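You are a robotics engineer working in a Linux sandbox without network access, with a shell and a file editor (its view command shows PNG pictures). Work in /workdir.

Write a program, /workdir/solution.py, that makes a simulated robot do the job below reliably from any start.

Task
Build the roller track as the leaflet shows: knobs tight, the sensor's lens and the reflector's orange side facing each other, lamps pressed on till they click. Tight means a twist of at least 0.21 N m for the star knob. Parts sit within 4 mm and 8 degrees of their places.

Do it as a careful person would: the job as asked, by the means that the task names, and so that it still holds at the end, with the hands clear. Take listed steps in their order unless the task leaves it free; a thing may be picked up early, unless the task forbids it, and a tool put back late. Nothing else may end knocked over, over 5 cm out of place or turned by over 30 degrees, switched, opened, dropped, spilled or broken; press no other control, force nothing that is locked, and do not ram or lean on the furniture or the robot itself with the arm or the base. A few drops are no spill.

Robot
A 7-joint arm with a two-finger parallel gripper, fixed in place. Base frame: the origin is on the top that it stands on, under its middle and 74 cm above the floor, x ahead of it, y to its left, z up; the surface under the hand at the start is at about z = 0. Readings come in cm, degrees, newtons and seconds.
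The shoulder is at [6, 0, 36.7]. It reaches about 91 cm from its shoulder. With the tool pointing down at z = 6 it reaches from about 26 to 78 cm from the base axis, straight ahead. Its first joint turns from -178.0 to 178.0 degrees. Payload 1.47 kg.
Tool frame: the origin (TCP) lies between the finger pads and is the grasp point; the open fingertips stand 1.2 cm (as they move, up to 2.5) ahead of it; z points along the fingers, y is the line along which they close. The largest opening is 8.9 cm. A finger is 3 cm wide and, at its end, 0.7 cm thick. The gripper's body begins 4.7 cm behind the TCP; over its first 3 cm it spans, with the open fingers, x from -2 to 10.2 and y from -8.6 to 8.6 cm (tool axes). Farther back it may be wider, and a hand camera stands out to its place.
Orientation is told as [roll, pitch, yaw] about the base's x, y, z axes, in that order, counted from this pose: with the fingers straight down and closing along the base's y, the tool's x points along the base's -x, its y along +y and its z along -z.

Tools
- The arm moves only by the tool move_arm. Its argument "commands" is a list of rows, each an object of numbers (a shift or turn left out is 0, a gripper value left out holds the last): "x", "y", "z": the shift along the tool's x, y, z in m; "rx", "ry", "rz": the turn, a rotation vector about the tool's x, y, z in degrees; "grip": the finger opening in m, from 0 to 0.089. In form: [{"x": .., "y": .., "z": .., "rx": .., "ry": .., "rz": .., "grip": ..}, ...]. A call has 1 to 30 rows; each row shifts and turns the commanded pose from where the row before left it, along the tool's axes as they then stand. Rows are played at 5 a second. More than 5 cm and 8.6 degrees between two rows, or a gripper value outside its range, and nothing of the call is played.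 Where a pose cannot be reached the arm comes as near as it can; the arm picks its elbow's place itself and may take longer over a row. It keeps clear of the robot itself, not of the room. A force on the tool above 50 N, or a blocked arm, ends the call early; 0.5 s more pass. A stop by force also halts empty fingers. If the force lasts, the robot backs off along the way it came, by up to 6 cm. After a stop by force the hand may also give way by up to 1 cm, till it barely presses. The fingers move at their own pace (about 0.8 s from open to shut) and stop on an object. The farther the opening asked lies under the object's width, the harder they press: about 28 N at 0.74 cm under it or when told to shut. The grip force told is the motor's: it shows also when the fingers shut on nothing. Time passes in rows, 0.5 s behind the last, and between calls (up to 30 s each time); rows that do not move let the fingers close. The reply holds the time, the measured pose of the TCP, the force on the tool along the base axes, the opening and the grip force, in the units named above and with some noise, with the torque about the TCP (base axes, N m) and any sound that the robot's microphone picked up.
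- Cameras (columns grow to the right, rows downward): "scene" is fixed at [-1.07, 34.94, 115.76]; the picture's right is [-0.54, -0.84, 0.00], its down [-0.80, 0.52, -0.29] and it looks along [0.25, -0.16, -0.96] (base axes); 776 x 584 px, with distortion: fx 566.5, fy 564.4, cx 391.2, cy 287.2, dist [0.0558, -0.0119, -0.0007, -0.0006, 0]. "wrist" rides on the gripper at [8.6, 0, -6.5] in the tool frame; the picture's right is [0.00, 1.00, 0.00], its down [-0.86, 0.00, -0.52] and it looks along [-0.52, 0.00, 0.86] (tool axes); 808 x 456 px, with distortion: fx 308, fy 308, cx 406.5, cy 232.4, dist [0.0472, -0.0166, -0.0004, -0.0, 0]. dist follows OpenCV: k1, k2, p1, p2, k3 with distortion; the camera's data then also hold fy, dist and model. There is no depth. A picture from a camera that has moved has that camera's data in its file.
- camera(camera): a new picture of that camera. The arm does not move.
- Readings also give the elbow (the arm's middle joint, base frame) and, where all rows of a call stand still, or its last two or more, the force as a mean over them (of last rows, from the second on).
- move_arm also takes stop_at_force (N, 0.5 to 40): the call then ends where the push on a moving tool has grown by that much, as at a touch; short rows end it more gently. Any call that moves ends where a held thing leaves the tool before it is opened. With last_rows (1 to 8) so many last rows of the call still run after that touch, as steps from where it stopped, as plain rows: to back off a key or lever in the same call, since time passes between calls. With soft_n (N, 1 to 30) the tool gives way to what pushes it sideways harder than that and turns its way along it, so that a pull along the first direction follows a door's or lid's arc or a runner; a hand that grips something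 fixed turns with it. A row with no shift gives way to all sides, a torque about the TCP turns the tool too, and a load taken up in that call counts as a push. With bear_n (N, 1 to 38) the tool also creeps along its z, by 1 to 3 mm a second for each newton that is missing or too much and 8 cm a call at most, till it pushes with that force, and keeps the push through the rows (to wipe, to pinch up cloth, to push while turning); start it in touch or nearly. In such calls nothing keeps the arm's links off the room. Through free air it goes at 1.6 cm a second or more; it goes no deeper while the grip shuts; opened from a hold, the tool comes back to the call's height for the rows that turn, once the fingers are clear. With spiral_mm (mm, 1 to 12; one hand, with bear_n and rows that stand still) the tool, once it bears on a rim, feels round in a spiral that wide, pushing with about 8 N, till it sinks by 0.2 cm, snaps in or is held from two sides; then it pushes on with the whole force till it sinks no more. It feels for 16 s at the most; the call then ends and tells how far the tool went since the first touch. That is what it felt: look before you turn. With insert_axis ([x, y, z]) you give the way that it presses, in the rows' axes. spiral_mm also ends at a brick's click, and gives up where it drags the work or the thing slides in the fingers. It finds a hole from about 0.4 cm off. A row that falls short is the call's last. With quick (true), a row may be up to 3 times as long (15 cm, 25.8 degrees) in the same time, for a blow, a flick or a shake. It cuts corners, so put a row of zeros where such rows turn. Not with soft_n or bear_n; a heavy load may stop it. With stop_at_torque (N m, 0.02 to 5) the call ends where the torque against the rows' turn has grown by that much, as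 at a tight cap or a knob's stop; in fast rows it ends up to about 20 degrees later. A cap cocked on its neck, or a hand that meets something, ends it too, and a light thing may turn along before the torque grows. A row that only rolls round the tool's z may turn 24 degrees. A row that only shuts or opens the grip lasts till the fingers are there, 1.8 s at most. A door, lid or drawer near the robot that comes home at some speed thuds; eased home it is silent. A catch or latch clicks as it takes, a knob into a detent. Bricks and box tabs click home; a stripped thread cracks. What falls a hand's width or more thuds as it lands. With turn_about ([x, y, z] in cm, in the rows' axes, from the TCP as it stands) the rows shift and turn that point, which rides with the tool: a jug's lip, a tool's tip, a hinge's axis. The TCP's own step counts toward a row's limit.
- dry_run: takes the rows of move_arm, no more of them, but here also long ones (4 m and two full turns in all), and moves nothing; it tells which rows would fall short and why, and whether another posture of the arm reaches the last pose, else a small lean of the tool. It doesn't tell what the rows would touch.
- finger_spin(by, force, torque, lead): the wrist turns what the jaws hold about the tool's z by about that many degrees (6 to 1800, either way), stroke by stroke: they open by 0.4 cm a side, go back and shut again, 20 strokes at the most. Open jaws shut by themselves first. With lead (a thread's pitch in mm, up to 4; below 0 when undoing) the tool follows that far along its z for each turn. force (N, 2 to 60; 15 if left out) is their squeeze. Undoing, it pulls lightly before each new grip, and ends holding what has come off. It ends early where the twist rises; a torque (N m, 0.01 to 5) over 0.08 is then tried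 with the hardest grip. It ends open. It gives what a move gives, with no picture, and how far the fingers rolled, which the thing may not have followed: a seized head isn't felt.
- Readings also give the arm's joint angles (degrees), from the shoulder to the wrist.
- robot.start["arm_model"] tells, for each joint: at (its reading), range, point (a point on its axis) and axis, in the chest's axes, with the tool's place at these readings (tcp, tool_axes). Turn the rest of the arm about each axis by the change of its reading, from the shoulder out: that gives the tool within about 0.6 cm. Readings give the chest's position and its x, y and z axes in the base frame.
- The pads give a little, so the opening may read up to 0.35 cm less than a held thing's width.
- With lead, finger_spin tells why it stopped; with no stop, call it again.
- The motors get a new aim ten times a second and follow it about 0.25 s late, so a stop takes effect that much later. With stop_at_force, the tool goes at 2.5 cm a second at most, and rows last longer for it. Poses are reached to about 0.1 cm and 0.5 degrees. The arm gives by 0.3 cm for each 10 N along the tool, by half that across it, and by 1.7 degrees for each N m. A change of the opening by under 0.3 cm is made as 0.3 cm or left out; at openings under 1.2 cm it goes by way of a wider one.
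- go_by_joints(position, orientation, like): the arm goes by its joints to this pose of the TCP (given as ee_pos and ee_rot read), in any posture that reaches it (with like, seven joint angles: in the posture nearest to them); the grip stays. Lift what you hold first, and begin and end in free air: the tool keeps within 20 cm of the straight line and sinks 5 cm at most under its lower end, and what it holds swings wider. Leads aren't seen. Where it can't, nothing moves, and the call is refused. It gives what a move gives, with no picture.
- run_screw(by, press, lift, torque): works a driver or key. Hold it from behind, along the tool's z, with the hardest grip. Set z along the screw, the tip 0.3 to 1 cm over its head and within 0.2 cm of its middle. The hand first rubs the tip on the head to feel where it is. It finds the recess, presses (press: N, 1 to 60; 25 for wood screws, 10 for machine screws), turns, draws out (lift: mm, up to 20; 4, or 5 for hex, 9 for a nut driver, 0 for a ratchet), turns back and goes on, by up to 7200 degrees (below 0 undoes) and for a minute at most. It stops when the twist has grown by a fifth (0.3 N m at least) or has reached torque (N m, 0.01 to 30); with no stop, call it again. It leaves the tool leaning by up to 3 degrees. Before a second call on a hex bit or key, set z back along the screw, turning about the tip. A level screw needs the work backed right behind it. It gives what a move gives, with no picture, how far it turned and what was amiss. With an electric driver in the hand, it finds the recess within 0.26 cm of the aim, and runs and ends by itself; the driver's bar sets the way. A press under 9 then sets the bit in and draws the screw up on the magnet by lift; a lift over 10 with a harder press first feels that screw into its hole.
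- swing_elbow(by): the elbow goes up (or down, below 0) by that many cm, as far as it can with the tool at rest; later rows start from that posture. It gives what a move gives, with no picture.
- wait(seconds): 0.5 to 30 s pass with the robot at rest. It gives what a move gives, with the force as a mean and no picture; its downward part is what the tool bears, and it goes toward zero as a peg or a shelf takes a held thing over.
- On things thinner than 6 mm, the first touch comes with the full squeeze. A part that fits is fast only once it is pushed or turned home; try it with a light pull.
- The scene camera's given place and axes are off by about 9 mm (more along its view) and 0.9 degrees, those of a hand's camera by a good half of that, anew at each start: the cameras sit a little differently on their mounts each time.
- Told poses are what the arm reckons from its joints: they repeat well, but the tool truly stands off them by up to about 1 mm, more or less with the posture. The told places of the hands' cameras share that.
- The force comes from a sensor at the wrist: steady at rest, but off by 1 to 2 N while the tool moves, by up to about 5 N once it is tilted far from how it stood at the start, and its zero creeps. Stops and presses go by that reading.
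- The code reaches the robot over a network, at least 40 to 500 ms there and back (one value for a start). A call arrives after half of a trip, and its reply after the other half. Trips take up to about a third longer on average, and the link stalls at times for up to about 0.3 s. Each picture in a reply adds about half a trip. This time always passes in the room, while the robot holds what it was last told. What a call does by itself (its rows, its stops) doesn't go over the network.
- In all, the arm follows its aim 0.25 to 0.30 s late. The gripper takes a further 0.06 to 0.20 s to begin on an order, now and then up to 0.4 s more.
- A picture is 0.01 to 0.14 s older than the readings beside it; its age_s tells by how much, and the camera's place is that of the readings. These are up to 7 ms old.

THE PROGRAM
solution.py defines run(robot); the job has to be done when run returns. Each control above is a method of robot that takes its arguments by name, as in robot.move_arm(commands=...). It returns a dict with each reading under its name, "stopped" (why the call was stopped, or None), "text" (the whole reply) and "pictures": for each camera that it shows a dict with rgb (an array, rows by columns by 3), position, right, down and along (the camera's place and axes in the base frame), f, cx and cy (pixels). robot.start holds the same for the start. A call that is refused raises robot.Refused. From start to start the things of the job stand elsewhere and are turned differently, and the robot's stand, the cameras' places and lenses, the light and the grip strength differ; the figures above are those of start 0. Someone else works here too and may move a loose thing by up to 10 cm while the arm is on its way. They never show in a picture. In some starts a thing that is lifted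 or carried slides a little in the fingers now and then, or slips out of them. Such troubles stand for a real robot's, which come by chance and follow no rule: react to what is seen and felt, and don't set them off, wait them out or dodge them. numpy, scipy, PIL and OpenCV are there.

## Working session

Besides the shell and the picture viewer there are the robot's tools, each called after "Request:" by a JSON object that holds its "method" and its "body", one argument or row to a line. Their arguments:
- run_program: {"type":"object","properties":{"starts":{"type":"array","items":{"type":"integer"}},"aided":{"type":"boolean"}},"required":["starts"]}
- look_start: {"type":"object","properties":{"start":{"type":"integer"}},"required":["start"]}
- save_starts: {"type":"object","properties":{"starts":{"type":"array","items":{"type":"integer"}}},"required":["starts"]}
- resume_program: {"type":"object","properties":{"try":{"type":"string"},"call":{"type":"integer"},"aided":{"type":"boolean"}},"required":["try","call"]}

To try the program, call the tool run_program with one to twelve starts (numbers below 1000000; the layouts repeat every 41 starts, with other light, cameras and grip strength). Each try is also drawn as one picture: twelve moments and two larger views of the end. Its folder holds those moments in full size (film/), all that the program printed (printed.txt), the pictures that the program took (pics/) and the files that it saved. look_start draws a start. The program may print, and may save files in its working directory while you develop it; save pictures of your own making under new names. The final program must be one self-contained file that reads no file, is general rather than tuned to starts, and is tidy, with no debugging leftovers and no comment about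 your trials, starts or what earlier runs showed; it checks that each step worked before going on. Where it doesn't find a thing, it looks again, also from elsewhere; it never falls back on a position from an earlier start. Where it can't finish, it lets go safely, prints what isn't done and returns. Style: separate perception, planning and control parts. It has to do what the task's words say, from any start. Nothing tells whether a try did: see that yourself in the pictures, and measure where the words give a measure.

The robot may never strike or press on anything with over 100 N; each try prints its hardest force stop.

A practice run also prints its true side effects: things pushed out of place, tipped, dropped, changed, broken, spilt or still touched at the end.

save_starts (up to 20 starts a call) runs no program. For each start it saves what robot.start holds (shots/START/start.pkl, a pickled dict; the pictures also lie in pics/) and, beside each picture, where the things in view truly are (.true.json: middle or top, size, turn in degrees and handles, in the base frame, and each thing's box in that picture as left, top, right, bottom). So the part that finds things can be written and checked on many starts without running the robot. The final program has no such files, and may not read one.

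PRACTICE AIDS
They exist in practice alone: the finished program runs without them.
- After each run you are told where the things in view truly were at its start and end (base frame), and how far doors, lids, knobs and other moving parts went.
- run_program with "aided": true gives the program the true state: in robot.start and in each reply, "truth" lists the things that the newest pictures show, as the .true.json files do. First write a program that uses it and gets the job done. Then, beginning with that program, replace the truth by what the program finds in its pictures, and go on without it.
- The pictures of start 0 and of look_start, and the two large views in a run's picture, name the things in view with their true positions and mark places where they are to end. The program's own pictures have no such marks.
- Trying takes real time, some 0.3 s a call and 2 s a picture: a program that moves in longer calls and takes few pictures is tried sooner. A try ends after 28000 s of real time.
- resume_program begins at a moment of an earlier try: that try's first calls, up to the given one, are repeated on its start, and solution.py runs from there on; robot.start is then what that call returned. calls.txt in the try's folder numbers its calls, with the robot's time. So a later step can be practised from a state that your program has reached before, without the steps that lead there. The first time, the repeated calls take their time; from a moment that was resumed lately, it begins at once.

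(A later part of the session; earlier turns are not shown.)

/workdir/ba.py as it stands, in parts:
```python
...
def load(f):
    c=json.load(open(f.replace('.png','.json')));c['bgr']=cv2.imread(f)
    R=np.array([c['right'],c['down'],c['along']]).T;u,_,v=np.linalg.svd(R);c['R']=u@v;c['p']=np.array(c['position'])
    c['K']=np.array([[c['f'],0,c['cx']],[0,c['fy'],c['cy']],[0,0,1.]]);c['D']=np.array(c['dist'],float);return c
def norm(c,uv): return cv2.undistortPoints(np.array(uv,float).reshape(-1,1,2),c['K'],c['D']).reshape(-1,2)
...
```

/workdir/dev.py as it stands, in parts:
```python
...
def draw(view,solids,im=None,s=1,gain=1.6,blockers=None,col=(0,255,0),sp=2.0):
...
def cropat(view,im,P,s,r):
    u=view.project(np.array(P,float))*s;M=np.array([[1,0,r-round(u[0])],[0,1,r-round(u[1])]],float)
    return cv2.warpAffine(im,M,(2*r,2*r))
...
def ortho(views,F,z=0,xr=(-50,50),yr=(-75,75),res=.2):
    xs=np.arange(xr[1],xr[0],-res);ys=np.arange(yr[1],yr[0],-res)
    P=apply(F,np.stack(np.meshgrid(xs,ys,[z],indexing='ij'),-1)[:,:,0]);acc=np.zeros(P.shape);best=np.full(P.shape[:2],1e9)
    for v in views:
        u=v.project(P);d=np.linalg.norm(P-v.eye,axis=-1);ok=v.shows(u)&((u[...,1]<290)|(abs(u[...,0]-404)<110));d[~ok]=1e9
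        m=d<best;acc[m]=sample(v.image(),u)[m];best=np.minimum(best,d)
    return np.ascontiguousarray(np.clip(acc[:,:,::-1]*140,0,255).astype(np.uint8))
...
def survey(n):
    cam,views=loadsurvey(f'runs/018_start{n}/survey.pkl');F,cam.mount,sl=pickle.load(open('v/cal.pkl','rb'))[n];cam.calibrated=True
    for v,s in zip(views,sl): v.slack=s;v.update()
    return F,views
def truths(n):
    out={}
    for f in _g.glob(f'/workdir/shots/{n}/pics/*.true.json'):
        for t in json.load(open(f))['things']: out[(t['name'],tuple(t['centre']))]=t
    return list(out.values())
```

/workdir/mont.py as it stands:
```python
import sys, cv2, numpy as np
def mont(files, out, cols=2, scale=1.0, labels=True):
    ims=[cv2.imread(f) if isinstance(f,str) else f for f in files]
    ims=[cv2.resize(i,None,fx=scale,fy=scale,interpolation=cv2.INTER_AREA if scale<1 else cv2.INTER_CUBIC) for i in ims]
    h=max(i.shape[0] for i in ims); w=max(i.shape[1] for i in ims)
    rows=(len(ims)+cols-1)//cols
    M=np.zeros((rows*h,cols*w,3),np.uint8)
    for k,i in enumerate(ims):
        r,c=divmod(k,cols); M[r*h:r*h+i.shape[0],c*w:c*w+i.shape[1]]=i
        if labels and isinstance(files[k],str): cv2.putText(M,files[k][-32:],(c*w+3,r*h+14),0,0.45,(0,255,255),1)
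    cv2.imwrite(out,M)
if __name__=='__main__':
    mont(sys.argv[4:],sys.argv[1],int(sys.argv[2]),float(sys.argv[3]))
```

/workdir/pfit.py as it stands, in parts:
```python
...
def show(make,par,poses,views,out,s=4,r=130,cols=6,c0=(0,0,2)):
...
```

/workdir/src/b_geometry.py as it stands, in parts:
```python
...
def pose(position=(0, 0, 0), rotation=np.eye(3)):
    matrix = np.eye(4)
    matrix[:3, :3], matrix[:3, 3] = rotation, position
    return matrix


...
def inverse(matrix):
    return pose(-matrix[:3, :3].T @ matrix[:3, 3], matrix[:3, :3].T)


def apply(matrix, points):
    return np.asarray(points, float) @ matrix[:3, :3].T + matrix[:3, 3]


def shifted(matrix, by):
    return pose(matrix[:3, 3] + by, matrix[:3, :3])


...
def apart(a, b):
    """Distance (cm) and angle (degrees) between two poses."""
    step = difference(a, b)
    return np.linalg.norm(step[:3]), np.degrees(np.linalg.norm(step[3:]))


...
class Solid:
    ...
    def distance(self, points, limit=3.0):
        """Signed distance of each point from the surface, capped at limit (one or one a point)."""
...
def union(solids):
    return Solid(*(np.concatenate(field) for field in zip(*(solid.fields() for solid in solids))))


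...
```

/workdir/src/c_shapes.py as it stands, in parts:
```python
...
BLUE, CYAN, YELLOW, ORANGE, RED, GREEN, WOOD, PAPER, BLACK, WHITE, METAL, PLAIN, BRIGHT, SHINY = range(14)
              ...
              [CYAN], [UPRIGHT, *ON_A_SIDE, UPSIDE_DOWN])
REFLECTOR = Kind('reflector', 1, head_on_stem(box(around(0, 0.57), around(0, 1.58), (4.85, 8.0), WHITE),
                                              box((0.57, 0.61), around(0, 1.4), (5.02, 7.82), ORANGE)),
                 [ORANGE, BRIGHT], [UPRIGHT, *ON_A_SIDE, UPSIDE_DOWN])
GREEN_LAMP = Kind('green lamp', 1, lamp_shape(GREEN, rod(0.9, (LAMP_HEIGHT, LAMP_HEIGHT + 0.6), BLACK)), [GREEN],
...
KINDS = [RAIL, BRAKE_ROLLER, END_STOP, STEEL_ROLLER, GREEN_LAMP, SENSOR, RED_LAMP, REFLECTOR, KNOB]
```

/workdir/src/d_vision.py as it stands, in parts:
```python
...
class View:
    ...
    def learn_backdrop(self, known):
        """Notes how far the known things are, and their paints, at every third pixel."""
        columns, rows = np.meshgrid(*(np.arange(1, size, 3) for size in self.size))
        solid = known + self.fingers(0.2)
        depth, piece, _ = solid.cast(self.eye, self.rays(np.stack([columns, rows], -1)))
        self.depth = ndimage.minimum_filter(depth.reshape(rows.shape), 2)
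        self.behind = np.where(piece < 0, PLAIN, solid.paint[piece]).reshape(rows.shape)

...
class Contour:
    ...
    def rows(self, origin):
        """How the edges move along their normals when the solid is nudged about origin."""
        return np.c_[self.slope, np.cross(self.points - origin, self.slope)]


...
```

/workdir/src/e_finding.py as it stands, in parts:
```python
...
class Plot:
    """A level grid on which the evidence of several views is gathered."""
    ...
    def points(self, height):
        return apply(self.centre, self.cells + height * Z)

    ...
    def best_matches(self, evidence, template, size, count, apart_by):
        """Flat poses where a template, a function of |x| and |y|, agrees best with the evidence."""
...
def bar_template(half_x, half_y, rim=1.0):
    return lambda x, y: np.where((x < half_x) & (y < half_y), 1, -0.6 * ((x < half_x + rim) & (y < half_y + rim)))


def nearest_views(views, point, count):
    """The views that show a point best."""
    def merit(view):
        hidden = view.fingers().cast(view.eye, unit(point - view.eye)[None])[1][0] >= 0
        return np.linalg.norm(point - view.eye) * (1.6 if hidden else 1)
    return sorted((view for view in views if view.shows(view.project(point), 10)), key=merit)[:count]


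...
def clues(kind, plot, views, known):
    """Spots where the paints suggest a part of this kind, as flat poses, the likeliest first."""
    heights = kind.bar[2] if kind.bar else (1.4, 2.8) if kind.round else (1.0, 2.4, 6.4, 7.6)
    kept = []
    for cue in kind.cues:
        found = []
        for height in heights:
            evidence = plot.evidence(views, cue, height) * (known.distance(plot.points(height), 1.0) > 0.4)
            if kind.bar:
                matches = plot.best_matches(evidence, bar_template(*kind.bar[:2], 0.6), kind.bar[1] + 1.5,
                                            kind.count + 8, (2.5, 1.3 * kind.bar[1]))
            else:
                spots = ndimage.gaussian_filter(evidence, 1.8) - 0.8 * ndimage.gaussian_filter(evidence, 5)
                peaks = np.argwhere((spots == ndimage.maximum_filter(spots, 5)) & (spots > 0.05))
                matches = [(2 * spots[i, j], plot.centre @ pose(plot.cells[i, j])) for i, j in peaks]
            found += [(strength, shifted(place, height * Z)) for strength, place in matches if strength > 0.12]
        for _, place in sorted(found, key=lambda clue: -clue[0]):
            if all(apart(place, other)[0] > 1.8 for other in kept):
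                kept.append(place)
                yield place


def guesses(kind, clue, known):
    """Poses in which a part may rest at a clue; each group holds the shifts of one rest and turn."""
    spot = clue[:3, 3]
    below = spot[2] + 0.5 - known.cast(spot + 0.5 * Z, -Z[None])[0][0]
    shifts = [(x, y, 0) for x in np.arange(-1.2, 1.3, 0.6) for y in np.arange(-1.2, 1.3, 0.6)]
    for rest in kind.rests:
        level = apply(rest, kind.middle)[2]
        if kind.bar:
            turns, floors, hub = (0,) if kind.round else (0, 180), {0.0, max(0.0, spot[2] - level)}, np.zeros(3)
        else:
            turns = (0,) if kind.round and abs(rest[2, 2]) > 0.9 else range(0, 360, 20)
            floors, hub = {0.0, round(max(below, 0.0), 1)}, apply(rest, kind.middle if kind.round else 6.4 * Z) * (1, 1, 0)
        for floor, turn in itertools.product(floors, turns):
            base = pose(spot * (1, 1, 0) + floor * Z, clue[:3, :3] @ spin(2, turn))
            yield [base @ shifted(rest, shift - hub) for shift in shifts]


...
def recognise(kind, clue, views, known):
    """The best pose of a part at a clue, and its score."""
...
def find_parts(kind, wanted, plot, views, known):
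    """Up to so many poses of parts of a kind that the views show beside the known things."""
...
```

```bash
cd /workdir && cat src/f_kinematics.py src/g_routes.py src/k_arm.py
```

```text
# ======================================================================================
# Planning: the arm's postures
# ======================================================================================

SHOULDER = np.array([6.0, 0.0, 36.7])
UPPER_ARM, FOREARM, HAND = np.array([[5.25, 0, 29.3], [-7.75, 0, 34.25], [-7.6, 0, 24.68]])
JOINT_RANGE = np.array([[-175, 175], [-116, 118], [-175, 175], [-3, 181], [-175, 175], [-95, 178], [-175, 175]])
FLANGE = np.diag([-1.0, -1.0, 1.0])
DOWN = np.diag([-1.0, 1.0, -1.0])
HAND_BALLS = np.array([[0, 0, 0, 3], [0, -3.5, -7, 3.5], [0, 3.5, -7, 3.5], [0, 0, -13, 5], [0, 0, -19, 4],
                       [0, 0, -25, 4], [9, 0, -8.3, 2.6]])


def limbs(joints):
    """Elbow, wrist, TCP, and the axes of the forearm and of the tool, for joint angles."""
    q = np.moveaxis(joints, -1, 0)
    upper = spin(2, q[0]) @ spin(1, q[1]) @ spin(2, q[2])
    fore = upper @ spin(1, q[3])
    hand = fore @ spin(2, q[4]) @ spin(1, q[5])
    elbow = SHOULDER + upper @ UPPER_ARM
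    wrist = elbow + fore @ FOREARM
    return elbow, wrist, wrist + hand @ HAND, fore, hand @ spin(2, q[6]) @ FLANGE


def tool_at(joints):
    _, _, tcp, _, axes = limbs(joints)
    return pose(tcp, axes)


def postures(tool):
    """All joint angles that reach a pose, in steps of the last joint."""
    last = np.arange(-174.0, 175.0, 2.0)
    hand = tool[:3, :3] @ FLANGE @ spin(2, -last)
    span = tool[:3, 3] - hand @ HAND - SHOULDER
    line = unit(span)
    upper_length, fore_length = np.linalg.norm(UPPER_ARM), np.linalg.norm(FOREARM)
    cosine = ((span ** 2).sum(1) - upper_length ** 2 - fore_length ** 2) / (2 * upper_length * fore_length)
    bend = np.degrees(np.arccos(np.clip(cosine, -1, 1)) + np.arctan2(*UPPER_ARM[::2]) - np.arctan2(*FOREARM[::2]))
    flat = UPPER_ARM + spin(1, bend) @ FOREARM
    lean = np.degrees(np.arctan2(flat[:, 0], flat[:, 2]))
    along = (line * hand[:, :, 1]).sum(1)
    across = hand[:, :, 1] - along[:, None] * line
    share = -along / (np.tan(np.radians(bend - lean)) * np.linalg.norm(across, axis=1) + 1e-9)
    valid = (np.abs(cosine) < 0.985) & (np.abs(share) <= 1)
    last, hand, line, bend, lean, across, share = (a[valid] for a in (last, hand, line, bend, lean, unit(across), share))
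    found = []
    for side in (1, -1):
        out = share[:, None] * across + side * np.sqrt(1 - share ** 2)[:, None] * np.cross(line, across)
        upper = np.stack([out, np.cross(line, out), line], 2) @ spin(1, -lean)
        wrist = np.swapaxes(upper @ spin(1, bend), 1, 2) @ hand
        for flip in (1, -1):
            angles = np.degrees([np.arctan2(flip * upper[:, 1, 2], flip * upper[:, 0, 2]),
                                 flip * np.arccos(np.clip(upper[:, 2, 2], -1, 1)),
                                 np.arctan2(flip * upper[:, 2, 1], -flip * upper[:, 2, 0]),
                                 np.arctan2(-wrist[:, 0, 1], wrist[:, 1, 1]),
                                 np.arctan2(-wrist[:, 2, 0], wrist[:, 2, 2])])
            found.append(np.c_[angles[:3].T, bend, angles[3:].T, last])
    found = np.concatenate(found)
    return found[joint_room(found).min(1) > 3]


def to_segment(points, a, b):
    along = np.clip(((points - a) * (b - a)).sum(-1) / ((b - a) ** 2).sum(-1), 0, 1)
    return np.linalg.norm(points - a - along[..., None] * (b - a), axis=-1)


def carried(joints, points):
    """Where points given in the tool's axes are, in each posture."""
    _, _, tcp, _, axes = limbs(joints)
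    return tcp[..., None, :] + points @ np.swapaxes(axes, -1, -2)


def trunk_gap(joints, points=HAND_BALLS[:, :3], radii=HAND_BALLS[:, 3]):
    """How far balls that ride on the tool stay from the arm's column, shoulder and upper arm."""
    ends = (SHOULDER * (1, 1, 0), SHOULDER + 7.5 * spin(2, joints[..., 0])[..., None, :, 1], limbs(joints)[0][..., None, :])
    centres = carried(joints, points)
    return np.min([(to_segment(centres, SHOULDER, end) - radii).min(-1) for end in ends], 0) - 5.4


def joint_room(joints):
    return np.minimum(joints - JOINT_RANGE[:, 0], JOINT_RANGE[:, 1] - joints)


def possible(joints):
    return (joint_room(joints).min(-1) > 2.5) & (trunk_gap(joints) > 1.8)


def strain(joints):
    """How awkward postures are: elbow aside or behind, limbs twisted, joints near their limits, hand near the trunk."""
    elbow, wrist = limbs(joints)[:2]
    line = unit(wrist - SHOULDER)
    aside = unit(np.cross(Z, line))
    swing = np.degrees(np.arctan2(((elbow - SHOULDER) * aside).sum(-1),
                                  ((elbow - SHOULDER) * np.cross(line, aside)).sum(-1)))
    return ((swing / 25) ** 2 + (np.clip(25 - joint_room(joints), 0, None) ** 2).sum(-1) / 200
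            + (joints[..., 2] / 90) ** 2 + (joints[..., 4] / 110) ** 2 + np.clip(-elbow[..., 0] / 8, 0, None) ** 2
            + np.clip(2.5 - trunk_gap(joints) / 2.5, 0, None) ** 2)


def posture(tool, near=None):
    """The easiest posture for a pose (close to near, if given) and its strain; None if there is none."""
    options = postures(tool)
    options = options[possible(options)]
    if not len(options):
        return None, np.inf
    effort = strain(options)
    best = np.argmin(effort + (0 if near is None else ((options - near) ** 2).sum(1) / 60 ** 2))
    return options[best], effort[best]


def slide(joints, path):
    """The postures that the arm passes when rows lead it along poses; None if it would fall short."""
    passed = [joints]
    for before, after in zip([tool_at(joints)] + path, path):
        for tool in between(before, after, 1.5, 5.0):
            for _ in range(4):
                _, _, tcp, _, axes = limbs(joints + np.r_[np.zeros((1, 7)), 0.1 * np.eye(7)])
                turn = np.r_[axes[1:], tool[None, :3, :3]] @ axes[0].T
                steps = np.c_[np.r_[tcp[1:], tool[None, :3, 3]] - tcp[0],
                              10 * (turn[:, (2, 0, 1), (1, 2, 0)] - turn[:, (1, 2, 0), (2, 0, 1)])]
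                slopes = steps[:7].T * 10
                joints = joints + slopes.T @ np.linalg.solve(slopes @ slopes.T + 1e-4 * np.eye(6), steps[7])
                if np.linalg.norm(steps[7]) < 0.2:
                    break
            else:
                return None
            passed.append(joints)
    passed = np.array(passed)
    return passed if possible(passed[1:]).all() else None


def pointing(yaw, tilt=0.0, roll=0.0):
    """Tool axes with the camera on the side of yaw; tilt swings the fingers toward that side."""
    return spin(2, yaw + 180) @ spin(1, tilt) @ spin(0, roll) @ DOWN


# ======================================================================================
# Planning: free room, and routes through it
# ======================================================================================

PALM_SKIN = PALM.skin(1.6)[0]
NO_POINTS = np.zeros((0, 3))


@functools.lru_cache(maxsize=None)
def finger_skin(opening, spacing):
    fingers = finger_shapes(opening)
    pads = np.abs(fingers.centre[:, 2] - hand_tip(opening)) < 3
    return np.r_[fingers[pads].skin(spacing)[0], fingers[~pads].skin(2 * spacing)[0]]


def along(path, shift=0.8):
    """All poses on the straight ways from each pose of a path to the next."""
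    return path[:1] + [step for before, after in zip(path, path[1:]) for step in between(before, after, shift)]


class Room:
    """The free room between the table and the obstacles on it."""

    def __init__(self, obstacles):
        self.obstacles = obstacles

    def gaps(self, points, limit=2.0):
        return np.minimum(self.obstacles.distance(points, limit), points[..., 2])

    def swept(self, poses, points, limit=2.0):
        """For each pose, the least gap left by points that ride on it."""
        poses = np.array(poses)
        return self.gaps(poses[:, None, :3, 3] + points @ np.swapaxes(poses[:, :3, :3], 1, 2), limit).min(1)

    def hand_gap(self, poses, opening):
        """The least gap of the fingers; the palm has to keep farther off."""
        gap = self.swept(poses, finger_skin(round(opening, 1), 0.5), 1.0).min()
        return gap if gap < 0 else min(gap, self.swept(poses[::2] + poses[-1:], PALM_SKIN).min() - 0.7)

    def limb_gaps(self, joints):
        elbow, wrist = limbs(joints)[:2]
        balls = [wrist + share * (elbow - wrist) for share in np.linspace(0, 1, 6)] + [carried(joints, -25 * Z[None])[:, 0]]
        return self.gaps(np.stack(balls, 1), 12.0).min(1) - 6.5

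    def passable(self, corners, opening, load):
        """Whether the arm gets through postures on straight joint lines; near its ends a route may be tighter."""
        joints = np.concatenate([np.linspace(a, b, int(np.abs(b - a).max() / 2.5) + 2) for a, b in zip(corners, corners[1:])])
        own = np.minimum(trunk_gap(joints), trunk_gap(joints, load, 1.0) if len(load) else np.inf)
        if own.min() < min(2.5, own[0] - 0.3, own[-1] - 0.3):
            return False
        points = carried(joints, np.r_[finger_skin(round(opening, 1), 1.2), PALM_SKIN[::3], load])
        gaps = np.minimum(self.gaps(points, 3.0).min(1), self.limb_gaps(joints))
        needed = np.minimum(2.5, np.min([gaps[end] - 0.4 + 0.25 * np.linalg.norm(points[:, 0] - points[end, 0], axis=1)
                                         for end in (0, -1)], 0))
        return bool((gaps >= needed).all())

    def route(self, start, goal, opening, load=NO_POINTS):
        """Postures that lead from start to goal, as low as is safe; None if none are found."""
        if self.passable([start, goal], opening, load):
            return [goal]
        for height in (12, 18, 25, 32, 39):
            ends = [raised(joints, height) for joints in (start, goal)]
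            middle = raised(np.mean(ends, 0), height, 46)
            for corners in (ends, [ends[0], middle, ends[1]]):
                if self.passable([start, *corners, goal], opening, load):
                    return [*corners, goal]
        chance = np.random.default_rng(0)
        for _ in range(40):
            middle = np.mean(ends, 0) + chance.normal(0, (25, 20, 15, 20, 30, 25, 40))
            if possible(middle) and self.passable([start, ends[0], middle, ends[1], goal], opening, load):
                return [ends[0], middle, ends[1], goal]
        return None


def raised(joints, height, reach=np.inf):
    """A like posture with the tool at least so high and, if need be, drawn in or let out."""
    tool = tool_at(joints)
    out = tool[:3, 3] * (1, 1, 0)
    if tool[2, 3] >= height and np.linalg.norm(out) <= reach:
        return joints
    tool = shifted(tool, Z * max(0, height - tool[2, 3]) - unit(out) * max(0, np.linalg.norm(out) - reach))
    for step in (0, -4, 4, -8, 8, -14):
        found = posture(shifted(tool, unit(out) * step), joints)[0]
        if found is not None and np.abs(found - joints).max() < 100:
            return found
    return joints


def hops(start, corners):
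    """Splits a route so that no hop bends far from the straight line."""
    stops = []
    for a, b in zip([start] + corners, corners):
        for count in range(1, 9):
            line = np.linspace(a, b, 2 * count + 1)
            tcp = limbs(line)[2]
            if np.linalg.norm(tcp[1::2] - (tcp[:-1:2] + tcp[2::2]) / 2, axis=1).max() < 7 and np.abs(b - a).max() < 125 * count:
                break
        if np.abs(b - a).max() > 0.5:
            stops += list(line[2::2])
    return stops


def survey_poses(frame):
    """Poses from which the hand's camera sees the whole table."""
    for azimuth, far in zip((95, 68, 45, 20, -5, -30, -55, -90), itertools.cycle((False, True))):
        yaw = heading(frame[:3, 0]) + azimuth
        yield pose(spin(2, yaw) @ X * (56 if far else 44) + 38 * Z, pointing(yaw, 31 if far else 16))


def calibration_poses(frame):
    """Poses over the frame that differ by a roll of the last joint alone."""
    spot = apply(frame, (4, 0, 25))
    joints = posture(pose(spot, pointing(heading(spot - SHOULDER))))[0]
    return [np.r_[joints[:6], roll] for roll in (-135, -45, 45, 135)]


# ======================================================================================
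# Control: the arm, its fingers and its camera
# ======================================================================================

WIDE = 8.9


class Setback(Exception):
    """A step did not go as planned; the job looks again and goes on from what it sees."""


class Arm:
    def __init__(self, robot):
        self.robot = robot
        self.camera = Camera()
        self.take(robot.start)
        self.seat = inverse(self.tool) @ View(self.picture(), self.camera).told

    def take(self, reply, aim=None):
        """Keeps a reply's readings. Rows count from the commanded pose, which aim keeps track of."""
        self.reply = reply
        self.tool = pose(reply['ee_pos'], Rotation.from_euler('xyz', reply['ee_rot'], degrees=True).as_matrix() @ DOWN)
        self.joints = np.array(reply['joint angles'], float)
        self.force = np.array(reply['wrist_force'], float)
        self.opening = reply['width']
        self.stopped = reply['stopped']
        far, turn = (np.inf, np.inf) if aim is None or self.stopped else apart(aim, self.tool)
        self.aim = nudged(aim, 0.2 * difference(aim, self.tool)) if far < 0.3 and turn < 1.2 else self.tool

    def rows(self, poses):
        rows = []
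        for before, after in zip([self.aim] + poses, poses):
            step = inverse(before) @ after
            values = np.r_[step[:3, 3] / 100, Rotation.from_matrix(step[:3, :3]).as_rotvec(degrees=True)]
            rows.append(dict(zip(('x', 'y', 'z', 'rx', 'ry', 'rz'), values.tolist())))
        return rows

    def follow(self, path, pace=4.5, **options):
        """Moves straight from pose to pose, pace cm a row at most; tells whether it arrived."""
        poses = []
        for before, after in zip([self.aim] + path, path):
            poses += between(before, after, pace, 8.0)
        for first in range(0, len(poses), 30):
            batch = poses[first:first + 30]
            far, turn = apart(self.aim, batch[0])
            if far > 4.95 or turn > 8.5:
                return False
            self.take(self.robot.move_arm(commands=self.rows(batch), **options), batch[-1])
            if self.stopped:
                return False
        far, turn = apart(self.tool, path[-1])
        return far < 0.5 and turn < 2.5

    def jump(self, tool, joints):
        """Goes by the joints to a pose; tells whether it arrived."""
        angles = Rotation.from_matrix(tool[:3, :3] @ DOWN).as_euler('xyz', degrees=True)
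        try:
            self.take(self.robot.go_by_joints(position=tool[:3, 3].tolist(), orientation=angles.tolist(),
                                              like=joints.tolist()), tool)
        except self.robot.Refused as refusal:
            self.refusal = str(refusal)
            return False
        return not self.stopped and apart(self.tool, tool)[0] < 1.0

    def grip(self, opening):
        self.take(self.robot.move_arm(commands=[{'grip': float(np.clip(opening, 0, WIDE)) / 100}]), self.aim)

    def picture(self):
        return self.robot.camera(camera='wrist')['pictures']['wrist']

    def look(self):
        view = View(self.picture(), self.camera, opening=self.opening)
        view.tool = view.told @ inverse(self.seat)
        return view

    def aiming(self, target, distance, axes):
        """The tool's pose with these axes whose camera has target straight ahead."""
        return pose(target - axes @ (self.seat[:3, 3] + self.seat[:3, 2] * distance), axes)
```

```bash
cd /workdir && cat dev.py v/det.py v/all.sh solution.py; cat py
```

```text
"""dev helpers: from dev import * gives all of src"""
import glob as _g, pickle, json, sys, os, time
for _f in sorted(_g.glob('/workdir/src/*.py')):
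    exec(compile(open(_f).read(),_f,'exec'),globals())
from mont import mont
np.set_printoptions(precision=2,suppress=True,linewidth=170)
def loadpic(f):
    c=json.load(open(f.replace('.png','.json')));c['rgb']=cv2.imread(f)[:,:,::-1];return c
def draw(view,solids,im=None,s=1,gain=1.6,blockers=None,col=(0,255,0),sp=2.0):
    if im is None:
        im=cv2.convertScaleAbs(np.ascontiguousarray(view.rgb[:,:,::-1]),alpha=gain); im=cv2.resize(im,None,fx=s,fy=s,interpolation=cv2.INTER_CUBIC)
    for so in solids:
        c=Contour(so,view,blockers,sp)
        for u in c.pixels:
            x,y=int(round((u[0]+.5)*s-.5)),int(round((u[1]+.5)*s-.5))
            im[max(y,0):y+1+(s>1),max(x,0):x+1+(s>1)]=col
    return im
def cropat(view,im,P,s,r):
    u=view.project(np.array(P,float))*s;M=np.array([[1,0,r-round(u[0])],[0,1,r-round(u[1])]],float)
    return cv2.warpAffine(im,M,(2*r,2*r))
def loadsurvey(f):
    s=pickle.load(open(f,'rb'));cam=Camera();views=[]
    for v in s['views']:
        p=dict(v['pic']);p['rgb']=cv2.imdecode(np.frombuffer(p['rgb'],np.uint8),1)
        w=View(p,cam,opening=v['opening']);w.tool=w.told@inverse(s['seat']);w.tag=v['tag'];views.append(w)
    cam.balance([w.rgb for w in views]);return cam,views
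def ortho(views,F,z=0,xr=(-50,50),yr=(-75,75),res=.2):
    xs=np.arange(xr[1],xr[0],-res);ys=np.arange(yr[1],yr[0],-res)
    P=apply(F,np.stack(np.meshgrid(xs,ys,[z],indexing='ij'),-1)[:,:,0]);acc=np.zeros(P.shape);best=np.full(P.shape[:2],1e9)
    for v in views:
        u=v.project(P);d=np.linalg.norm(P-v.eye,axis=-1);ok=v.shows(u)&((u[...,1]<290)|(abs(u[...,0]-404)<110));d[~ok]=1e9
        m=d<best;acc[m]=sample(v.image(),u)[m];best=np.minimum(best,d)
    return np.ascontiguousarray(np.clip(acc[:,:,::-1]*140,0,255).astype(np.uint8))
NS=(1,3,4,5,6,8,9,12,19,22,26,28)
def survey(n):
    cam,views=loadsurvey(f'runs/018_start{n}/survey.pkl');F,cam.mount,sl=pickle.load(open('v/cal.pkl','rb'))[n];cam.calibrated=True
    for v,s in zip(views,sl): v.slack=s;v.update()
    return F,views
def truths(n):
    out={}
    for f in _g.glob(f'/workdir/shots/{n}/pics/*.true.json'):
        for t in json.load(open(f))['things']: out[(t['name'],tuple(t['centre']))]=t
    return list(out.values())
from dev import *
def detect(n,verbose=True):
    F,views=survey(n);t=time.time()
    L,lf=find_leaflet(F,views);known=union([FRAME.at(F),PEDESTAL,LEAFLET.at(L)])
    for v in views: v.learn_backdrop(known)
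    plot=Plot(F,40,58);wood=plot.evidence(views,WOOD,1.0);t1=time.time()
    cover=np.maximum(wood,plot.evidence(views,ORANGE,1.8))
    R,rf=find_holder(RACK,18,9.45,ndimage.grey_closing(cover,9),plot,views,known)
    B,bf=find_holder(BOARD,15,5.5,wood*(RACK.at(R).distance(plot.points(.5))>2),plot,views,known)
    known=union([known,RACK.at(R),BOARD.at(B)])
    l=inverse(F)@L;print(n,'leaflet',l[:2,3],round(heading(l[:3,0]),1),round(lf,2),'rack',R[:2,3],round(heading(R[:3,0]),1),round(rf,2),'board',B[:2,3],round(heading(B[:3,0]),1),round(bf,2),round(t1-t,1),round(time.time()-t1,1))
    parts=[];tr=truths(n)
    for kind in KINDS:
        t=time.time();res=[]
        for P,sc in find_parts(kind,kind.count,plot,views,known):
                parts.append((kind,P,sc));known=known+kind.shape.at(P);m=apply(P,kind.middle)
                d=min((m-x['centre'] for x in tr if kind.name.split()[-1] in x['name']),key=np.linalg.norm,default=np.ones(3)*9)
                res.append(f'{sc:.2f}'+(f'({np.linalg.norm(d):.1f})' if np.linalg.norm(d)<2 else '(?)'))
        k=sum(p[0] is kind for p in parts)
        print('|',kind.name[:6],'' if k==kind.count else f'**{k}**',' '.join(res).replace('0.','.'),end=' ')
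    print(f'{time.time()-t1:.0f}s')
    return F,views,known,parts,(L,R,B)
if __name__=='__main__':
    for n in map(int,sys.argv[1:]):
        F,views,known,parts,fx=detect(n);pickle.dump((F,fx,[(k.name,P,s) for k,P,s in parts]),open(f'v/det{n}.pkl','wb'))
./py $1 1 3 4 5 6 8 > v/o1 2>&1 & ./py $1 9 12 19 22 26 28 > v/o2 2>&1; wait; cat v/o1 v/o2
import sys
sys.path.insert(0,'/workdir')
from dev import *
def run(robot):
    a=Arm(robot);cam=Camera();p=robot.start['pictures']['scene'];cam.balance([p['rgb']])
    F,sc=spot_frame([View(p,cam)])
    room=Room(union([box((-45,45),(-70,70),(0,14),PLAIN).at(F),box((24,60),(-90,90),(0,28),PLAIN).at(F),box((41,60),(-120,120),(0,200),PLAIN).at(F),PEDESTAL]))
    out=[]
    for tag,g in [('cal',q) for q in calibration_poses(F)]+[('survey',posture(T)[0]) for T in survey_poses(F)]:
        for q in hops(a.joints,room.route(a.joints,g,8.9)):
            if not a.jump(tool_at(q),q): print('refused',q,a.joints,getattr(a,'refusal',''))
        p=dict(a.picture());p['rgb']=cv2.imencode('.png',np.ascontiguousarray(p['rgb']))[1].tobytes()
        out.append(dict(tag=tag,pic=p,tool=a.tool,joints=a.joints,opening=a.opening))
    pickle.dump(dict(views=out,seat=a.seat,frame=F),open('survey.pkl','wb'))
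#!/bin/bash
cd /workdir; PYTHONPATH=$PYTHONPATH:/workdir OMP_NUM_THREADS=1 OPENBLAS_NUM_THREADS=1 exec python3 "$@"
```

```bash
cd /workdir && cat > v/ov.py <<'EOF'
from dev import *
K={k.name:k for k in KINDS}
ims=[]
for n in map(int,sys.argv[1:]):
    F,views=survey(n);_,fx,parts=pickle.load(open(f'v/det{n}.pkl','rb'))
    im=ortho(views,F,1.2,(-42,42),(-60,60),.12)
    def px(P):
        l=apply(inverse(F),P);return np.c_[(60-l[:,1])/.12,(42-l[:,0])/.12].astype(int)
    for name,P,s in parts:
        u=px(apply(P,K[name].middle)[None])[0];cv2.circle(im,tuple(map(int,u)),3,(0,255,0),-1);cv2.putText(im,f'{name[:3]}{s:.2f}',(int(u[0])+4,int(u[1])-4),0,.4,(255,0,255),1)
    for u in px(apply(fx[2],[(x,y,1.2) for x,y in PEGS+HOLDERS])): cv2.circle(im,tuple(map(int,u)),5,(255,0,0),1)
    cv2.putText(im,str(n),(10,30),0,1,(0,0,255),2);ims.append(im)
cv2.imwrite('v/ov.png',np.concatenate(ims,0))
EOF
./py v/ov.py 5 9
```

```text
(no output)
```

View /workdir/v/ov.png

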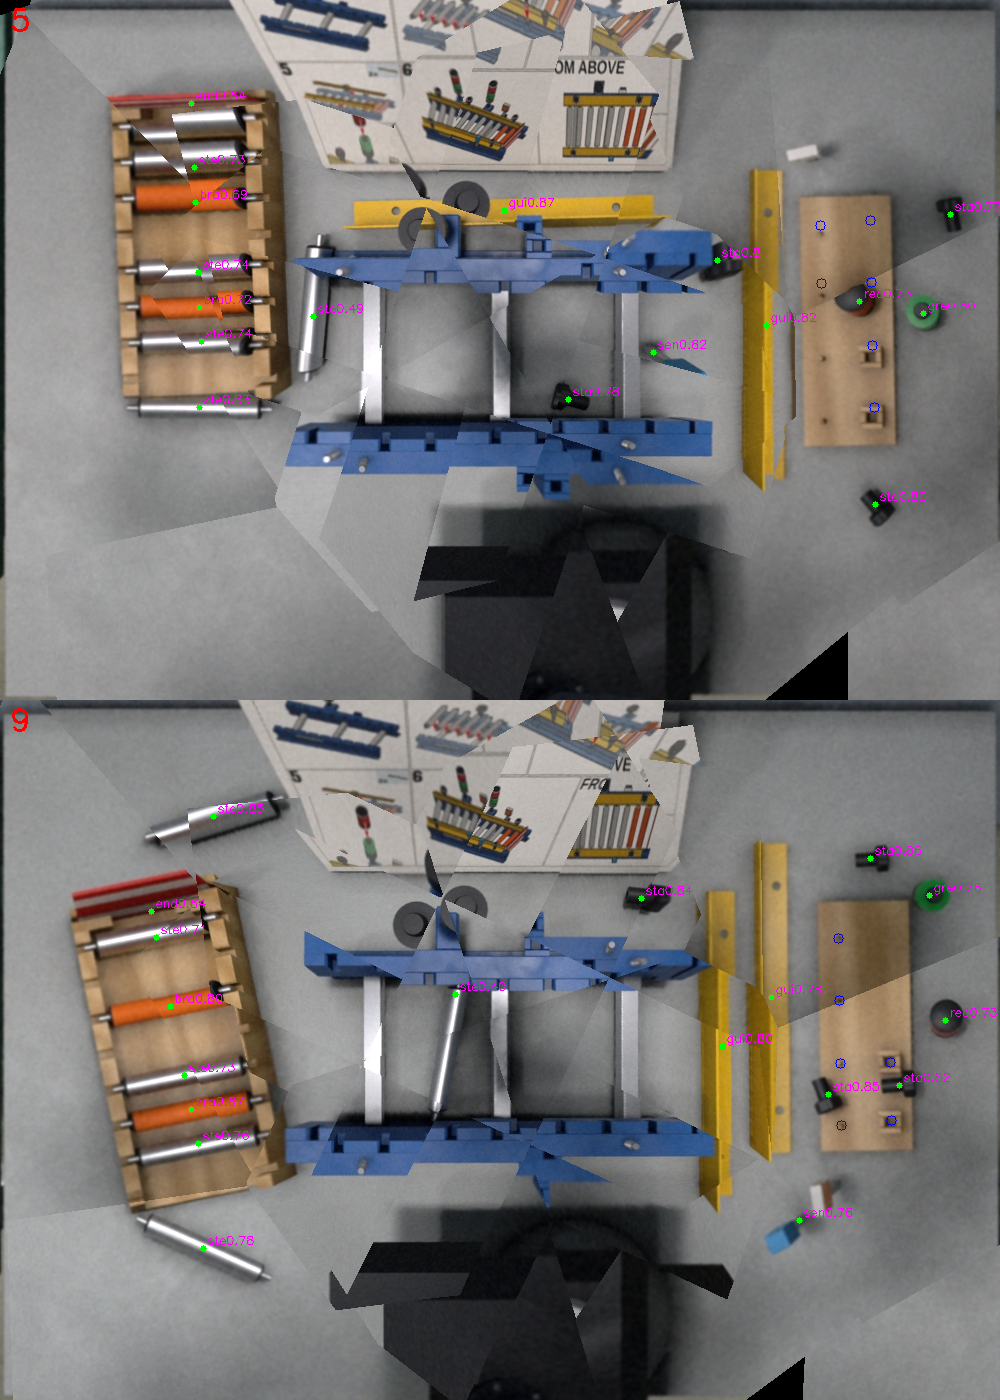

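```bash
cd /workdir && cat > v/refl.py <<'EOF'
from dev import *
K={k.name:k for k in KINDS}
def setup(n,skip):
    F,views=survey(n);_,(L,R,B),parts=pickle.load(open(f'v/det{n}.pkl','rb'))
    known=union([FRAME.at(F),PEDESTAL,LEAFLET.at(L)])
    for v in views: v.learn_backdrop(known)
    known=union([known,RACK.at(R),BOARD.at(B)]+[K[a].shape.at(P) for a,P,s in parts if KINDS.index(K[a])<KINDS.index(skip)])
    return F,views,known,Plot(F,40,58)
if __name__=='__main__':
  for n in map(int,sys.argv[1:]):
    F,views,known,plot=setup(n,REFLECTOR)
    tr=[t for t in truths(n) if 'reflector' in t['name']]
    c=np.array(tr[0]['centre']);out=[]
    for cue in (ORANGE,BRIGHT):
        REFLECTOR.cues=[cue]
        cl=list(clues(REFLECTOR,plot,views,known))
        REFLECTOR.cues=[ORANGE,BRIGHT]
        hit=[i for i,p in enumerate(cl) if np.linalg.norm((p[:3,3]-c)[:2])<2.5]
        out.append((len(cl),hit,[round(recognise(REFLECTOR,cl[i],views,known)[1],2) for i in hit[:3]]))
    print(n,c,out)
EOF
bash v/all.sh v/refl.py
```

```text
1 [ 41.6 -42.6   4. ] [(25, [], []), (165, [0, 93, 150], [np.float64(0.82), np.float64(0.81), np.float64(0.48)])]
3 [ 38.5 -39.7   5.2] [(26, [14], [np.float64(0.65)]), (153, [5, 108], [np.float64(0.65), np.float64(0.58)])]
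4 [ 24.7 -57.8   4. ] [(22, [], []), (111, [0], [np.float64(0.5)])]
5 [ 55.7 -23.4   4. ] [(19, [], []), (170, [3, 144, 160], [np.float64(0.58), np.float64(0.59), np.float64(0.59)])]
6 [ 51.9 -27.7   4. ] [(25, [19, 22], [np.float64(0.2), np.float64(0.63)]), (132, [0], [np.float64(0.63)])]
8 [ 52.  -27.4   4. ] [(28, [0], [np.float64(0.64)]), (163, [3], [np.float64(0.64)])]
9 [ 16.3 -31.1   4. ] [(17, [], []), (142, [4, 33], [np.float64(0.43), 0.0])]
12 [ 31.6 -28.6   5.2] [(30, [0, 25], [np.float64(0.58), np.float64(0.58)]), (136, [29], [np.float64(0.58)])]
19 [ 20.5 -40.3   4. ] [(26, [6], [np.float64(0.65)]), (193, [5, 84], [np.float64(0.65), np.float64(0.51)])]
22 [ 49.7 -31.9   4. ] [(16, [], []), (138, [1], [np.float64(0.71)])]
Traceback (most recent call last):
  File "/workdir/v/refl.py", line 13, in <module>
    c=np.array(tr[0]['centre']);out=[]
               ~~^^^
IndexError: list index out of range
```

```bash
cd /workdir && python3 - <<'EOF'
s=open('src/e_finding.py').read()
old=s[s.index("    kept = []\n    for cue in kind.cues:"):s.index("def guesses(")]
new='''    ranked = []
    for cue in kind.cues:
        found, kept = [], []
        for height in heights:
            evidence = plot.evidence(views, cue, height) * (known.distance(plot.points(height), 1.0) > 0.4)
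            if kind.bar:
                matches = plot.best_matches(evidence, bar_template(*kind.bar[:2], 0.6), kind.bar[1] + 1.5,
                                            kind.count + 8, (2.5, 1.3 * kind.bar[1]))
            else:
                spots = ndimage.gaussian_filter(evidence, 1.8) - 0.8 * ndimage.gaussian_filter(evidence, 5)
                peaks = np.argwhere((spots == ndimage.maximum_filter(spots, 5)) & (spots > 0.05))
                matches = [(2 * spots[i, j], plot.centre @ pose(plot.cells[i, j])) for i, j in peaks]
            found += [(strength, shifted(place, height * Z)) for strength, place in matches if strength > 0.12]
        for _, place in sorted(found, key=lambda clue: -clue[0])[:60]:
            if all(apart(place, other)[0] > 1.8 for other in kept):
                kept.append(place)
        ranked += enumerate(kept)
    return [place for _, place in sorted(ranked, key=lambda clue: clue[0])]


'''
s=s.replace(old,new)
open('src/e_finding.py','w').write(s)
s=open('src/c_shapes.py').read()
s=s.replace("[ORANGE, BRIGHT], [UP","[BRIGHT, ORANGE], [UP")
open('src/c_shapes.py','w').write(s)
EOF
cat > v/show.py <<'EOF'
from dev import *
from v.refl import setup,K
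# usage: show.py kindindex n...
kind=KINDS[int(sys.argv[1])];rows=[]
for n in map(int,sys.argv[2:]):
    F,views,known,plot=setup(n,kind);t=time.time()
    res=find_parts(kind,kind.count,plot,views,known);print(n,[(np.round(apply(P,kind.middle),1),round(s,2)) for P,s in res],round(time.time()-t,1))
    for P,s in res[-1:]:
        m=apply(P,kind.middle);row=[]
        for v in nearest_views(views,m,4):
            row.append(cropat(v,draw(v,[kind.shape.at(P)],s=3,blockers=known,gain=1.3,sp=3),m,3,110))
        row+= [np.zeros_like(row[0])]*(4-len(row));cv2.putText(row[0],f'{n} {s:.2f}',(4,18),0,.6,(0,0,255),2)
        rows.append(np.concatenate(row,1))
if len(rows)%2: rows.append(rows[0]*0)
cv2.imwrite('v/show.png',np.concatenate([np.concatenate(rows[i:i+2],1) for i in range(0,len(rows),2)],0))
EOF
./py v/show.py 7 1 3 4 5 6 8 9 12 19 22 26 28
```

```text
1 [(array([ 41.7, -42.6,   4. ]), np.float64(0.82))] 2.2
3 [(array([ 38.6, -39.6,   5.2]), np.float64(0.65))] 12.1
4 [(array([ 24.7, -57.9,   4. ]), np.float64(0.5))] 13.2
5 [(array([ 55.7, -23.2,   4. ]), np.float64(0.58))] 16.9
6 [(array([ 51.9, -27.5,   4. ]), np.float64(0.63))] 1.9
8 [(array([ 52. , -27.4,   4. ]), np.float64(0.64))] 2.5
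9 [(array([ 12.6, -29.3,   1.6]), np.float64(0.43))] 17.8
12 [(array([ 31.7, -28.6,   5.2]), np.float64(0.58))] 17.0
19 [(array([ 20.5, -40.3,   4. ]), np.float64(0.65))] 12.2
22 [(array([ 49.7, -31.9,   4. ]), np.float64(0.71))] 4.2
26 [(array([ 12.5, -38.7,   4. ]), np.float64(0.57))] 16.5
28 [(array([ 35.3, -37.5,   5.2]), np.float64(0.58))] 17.1
```

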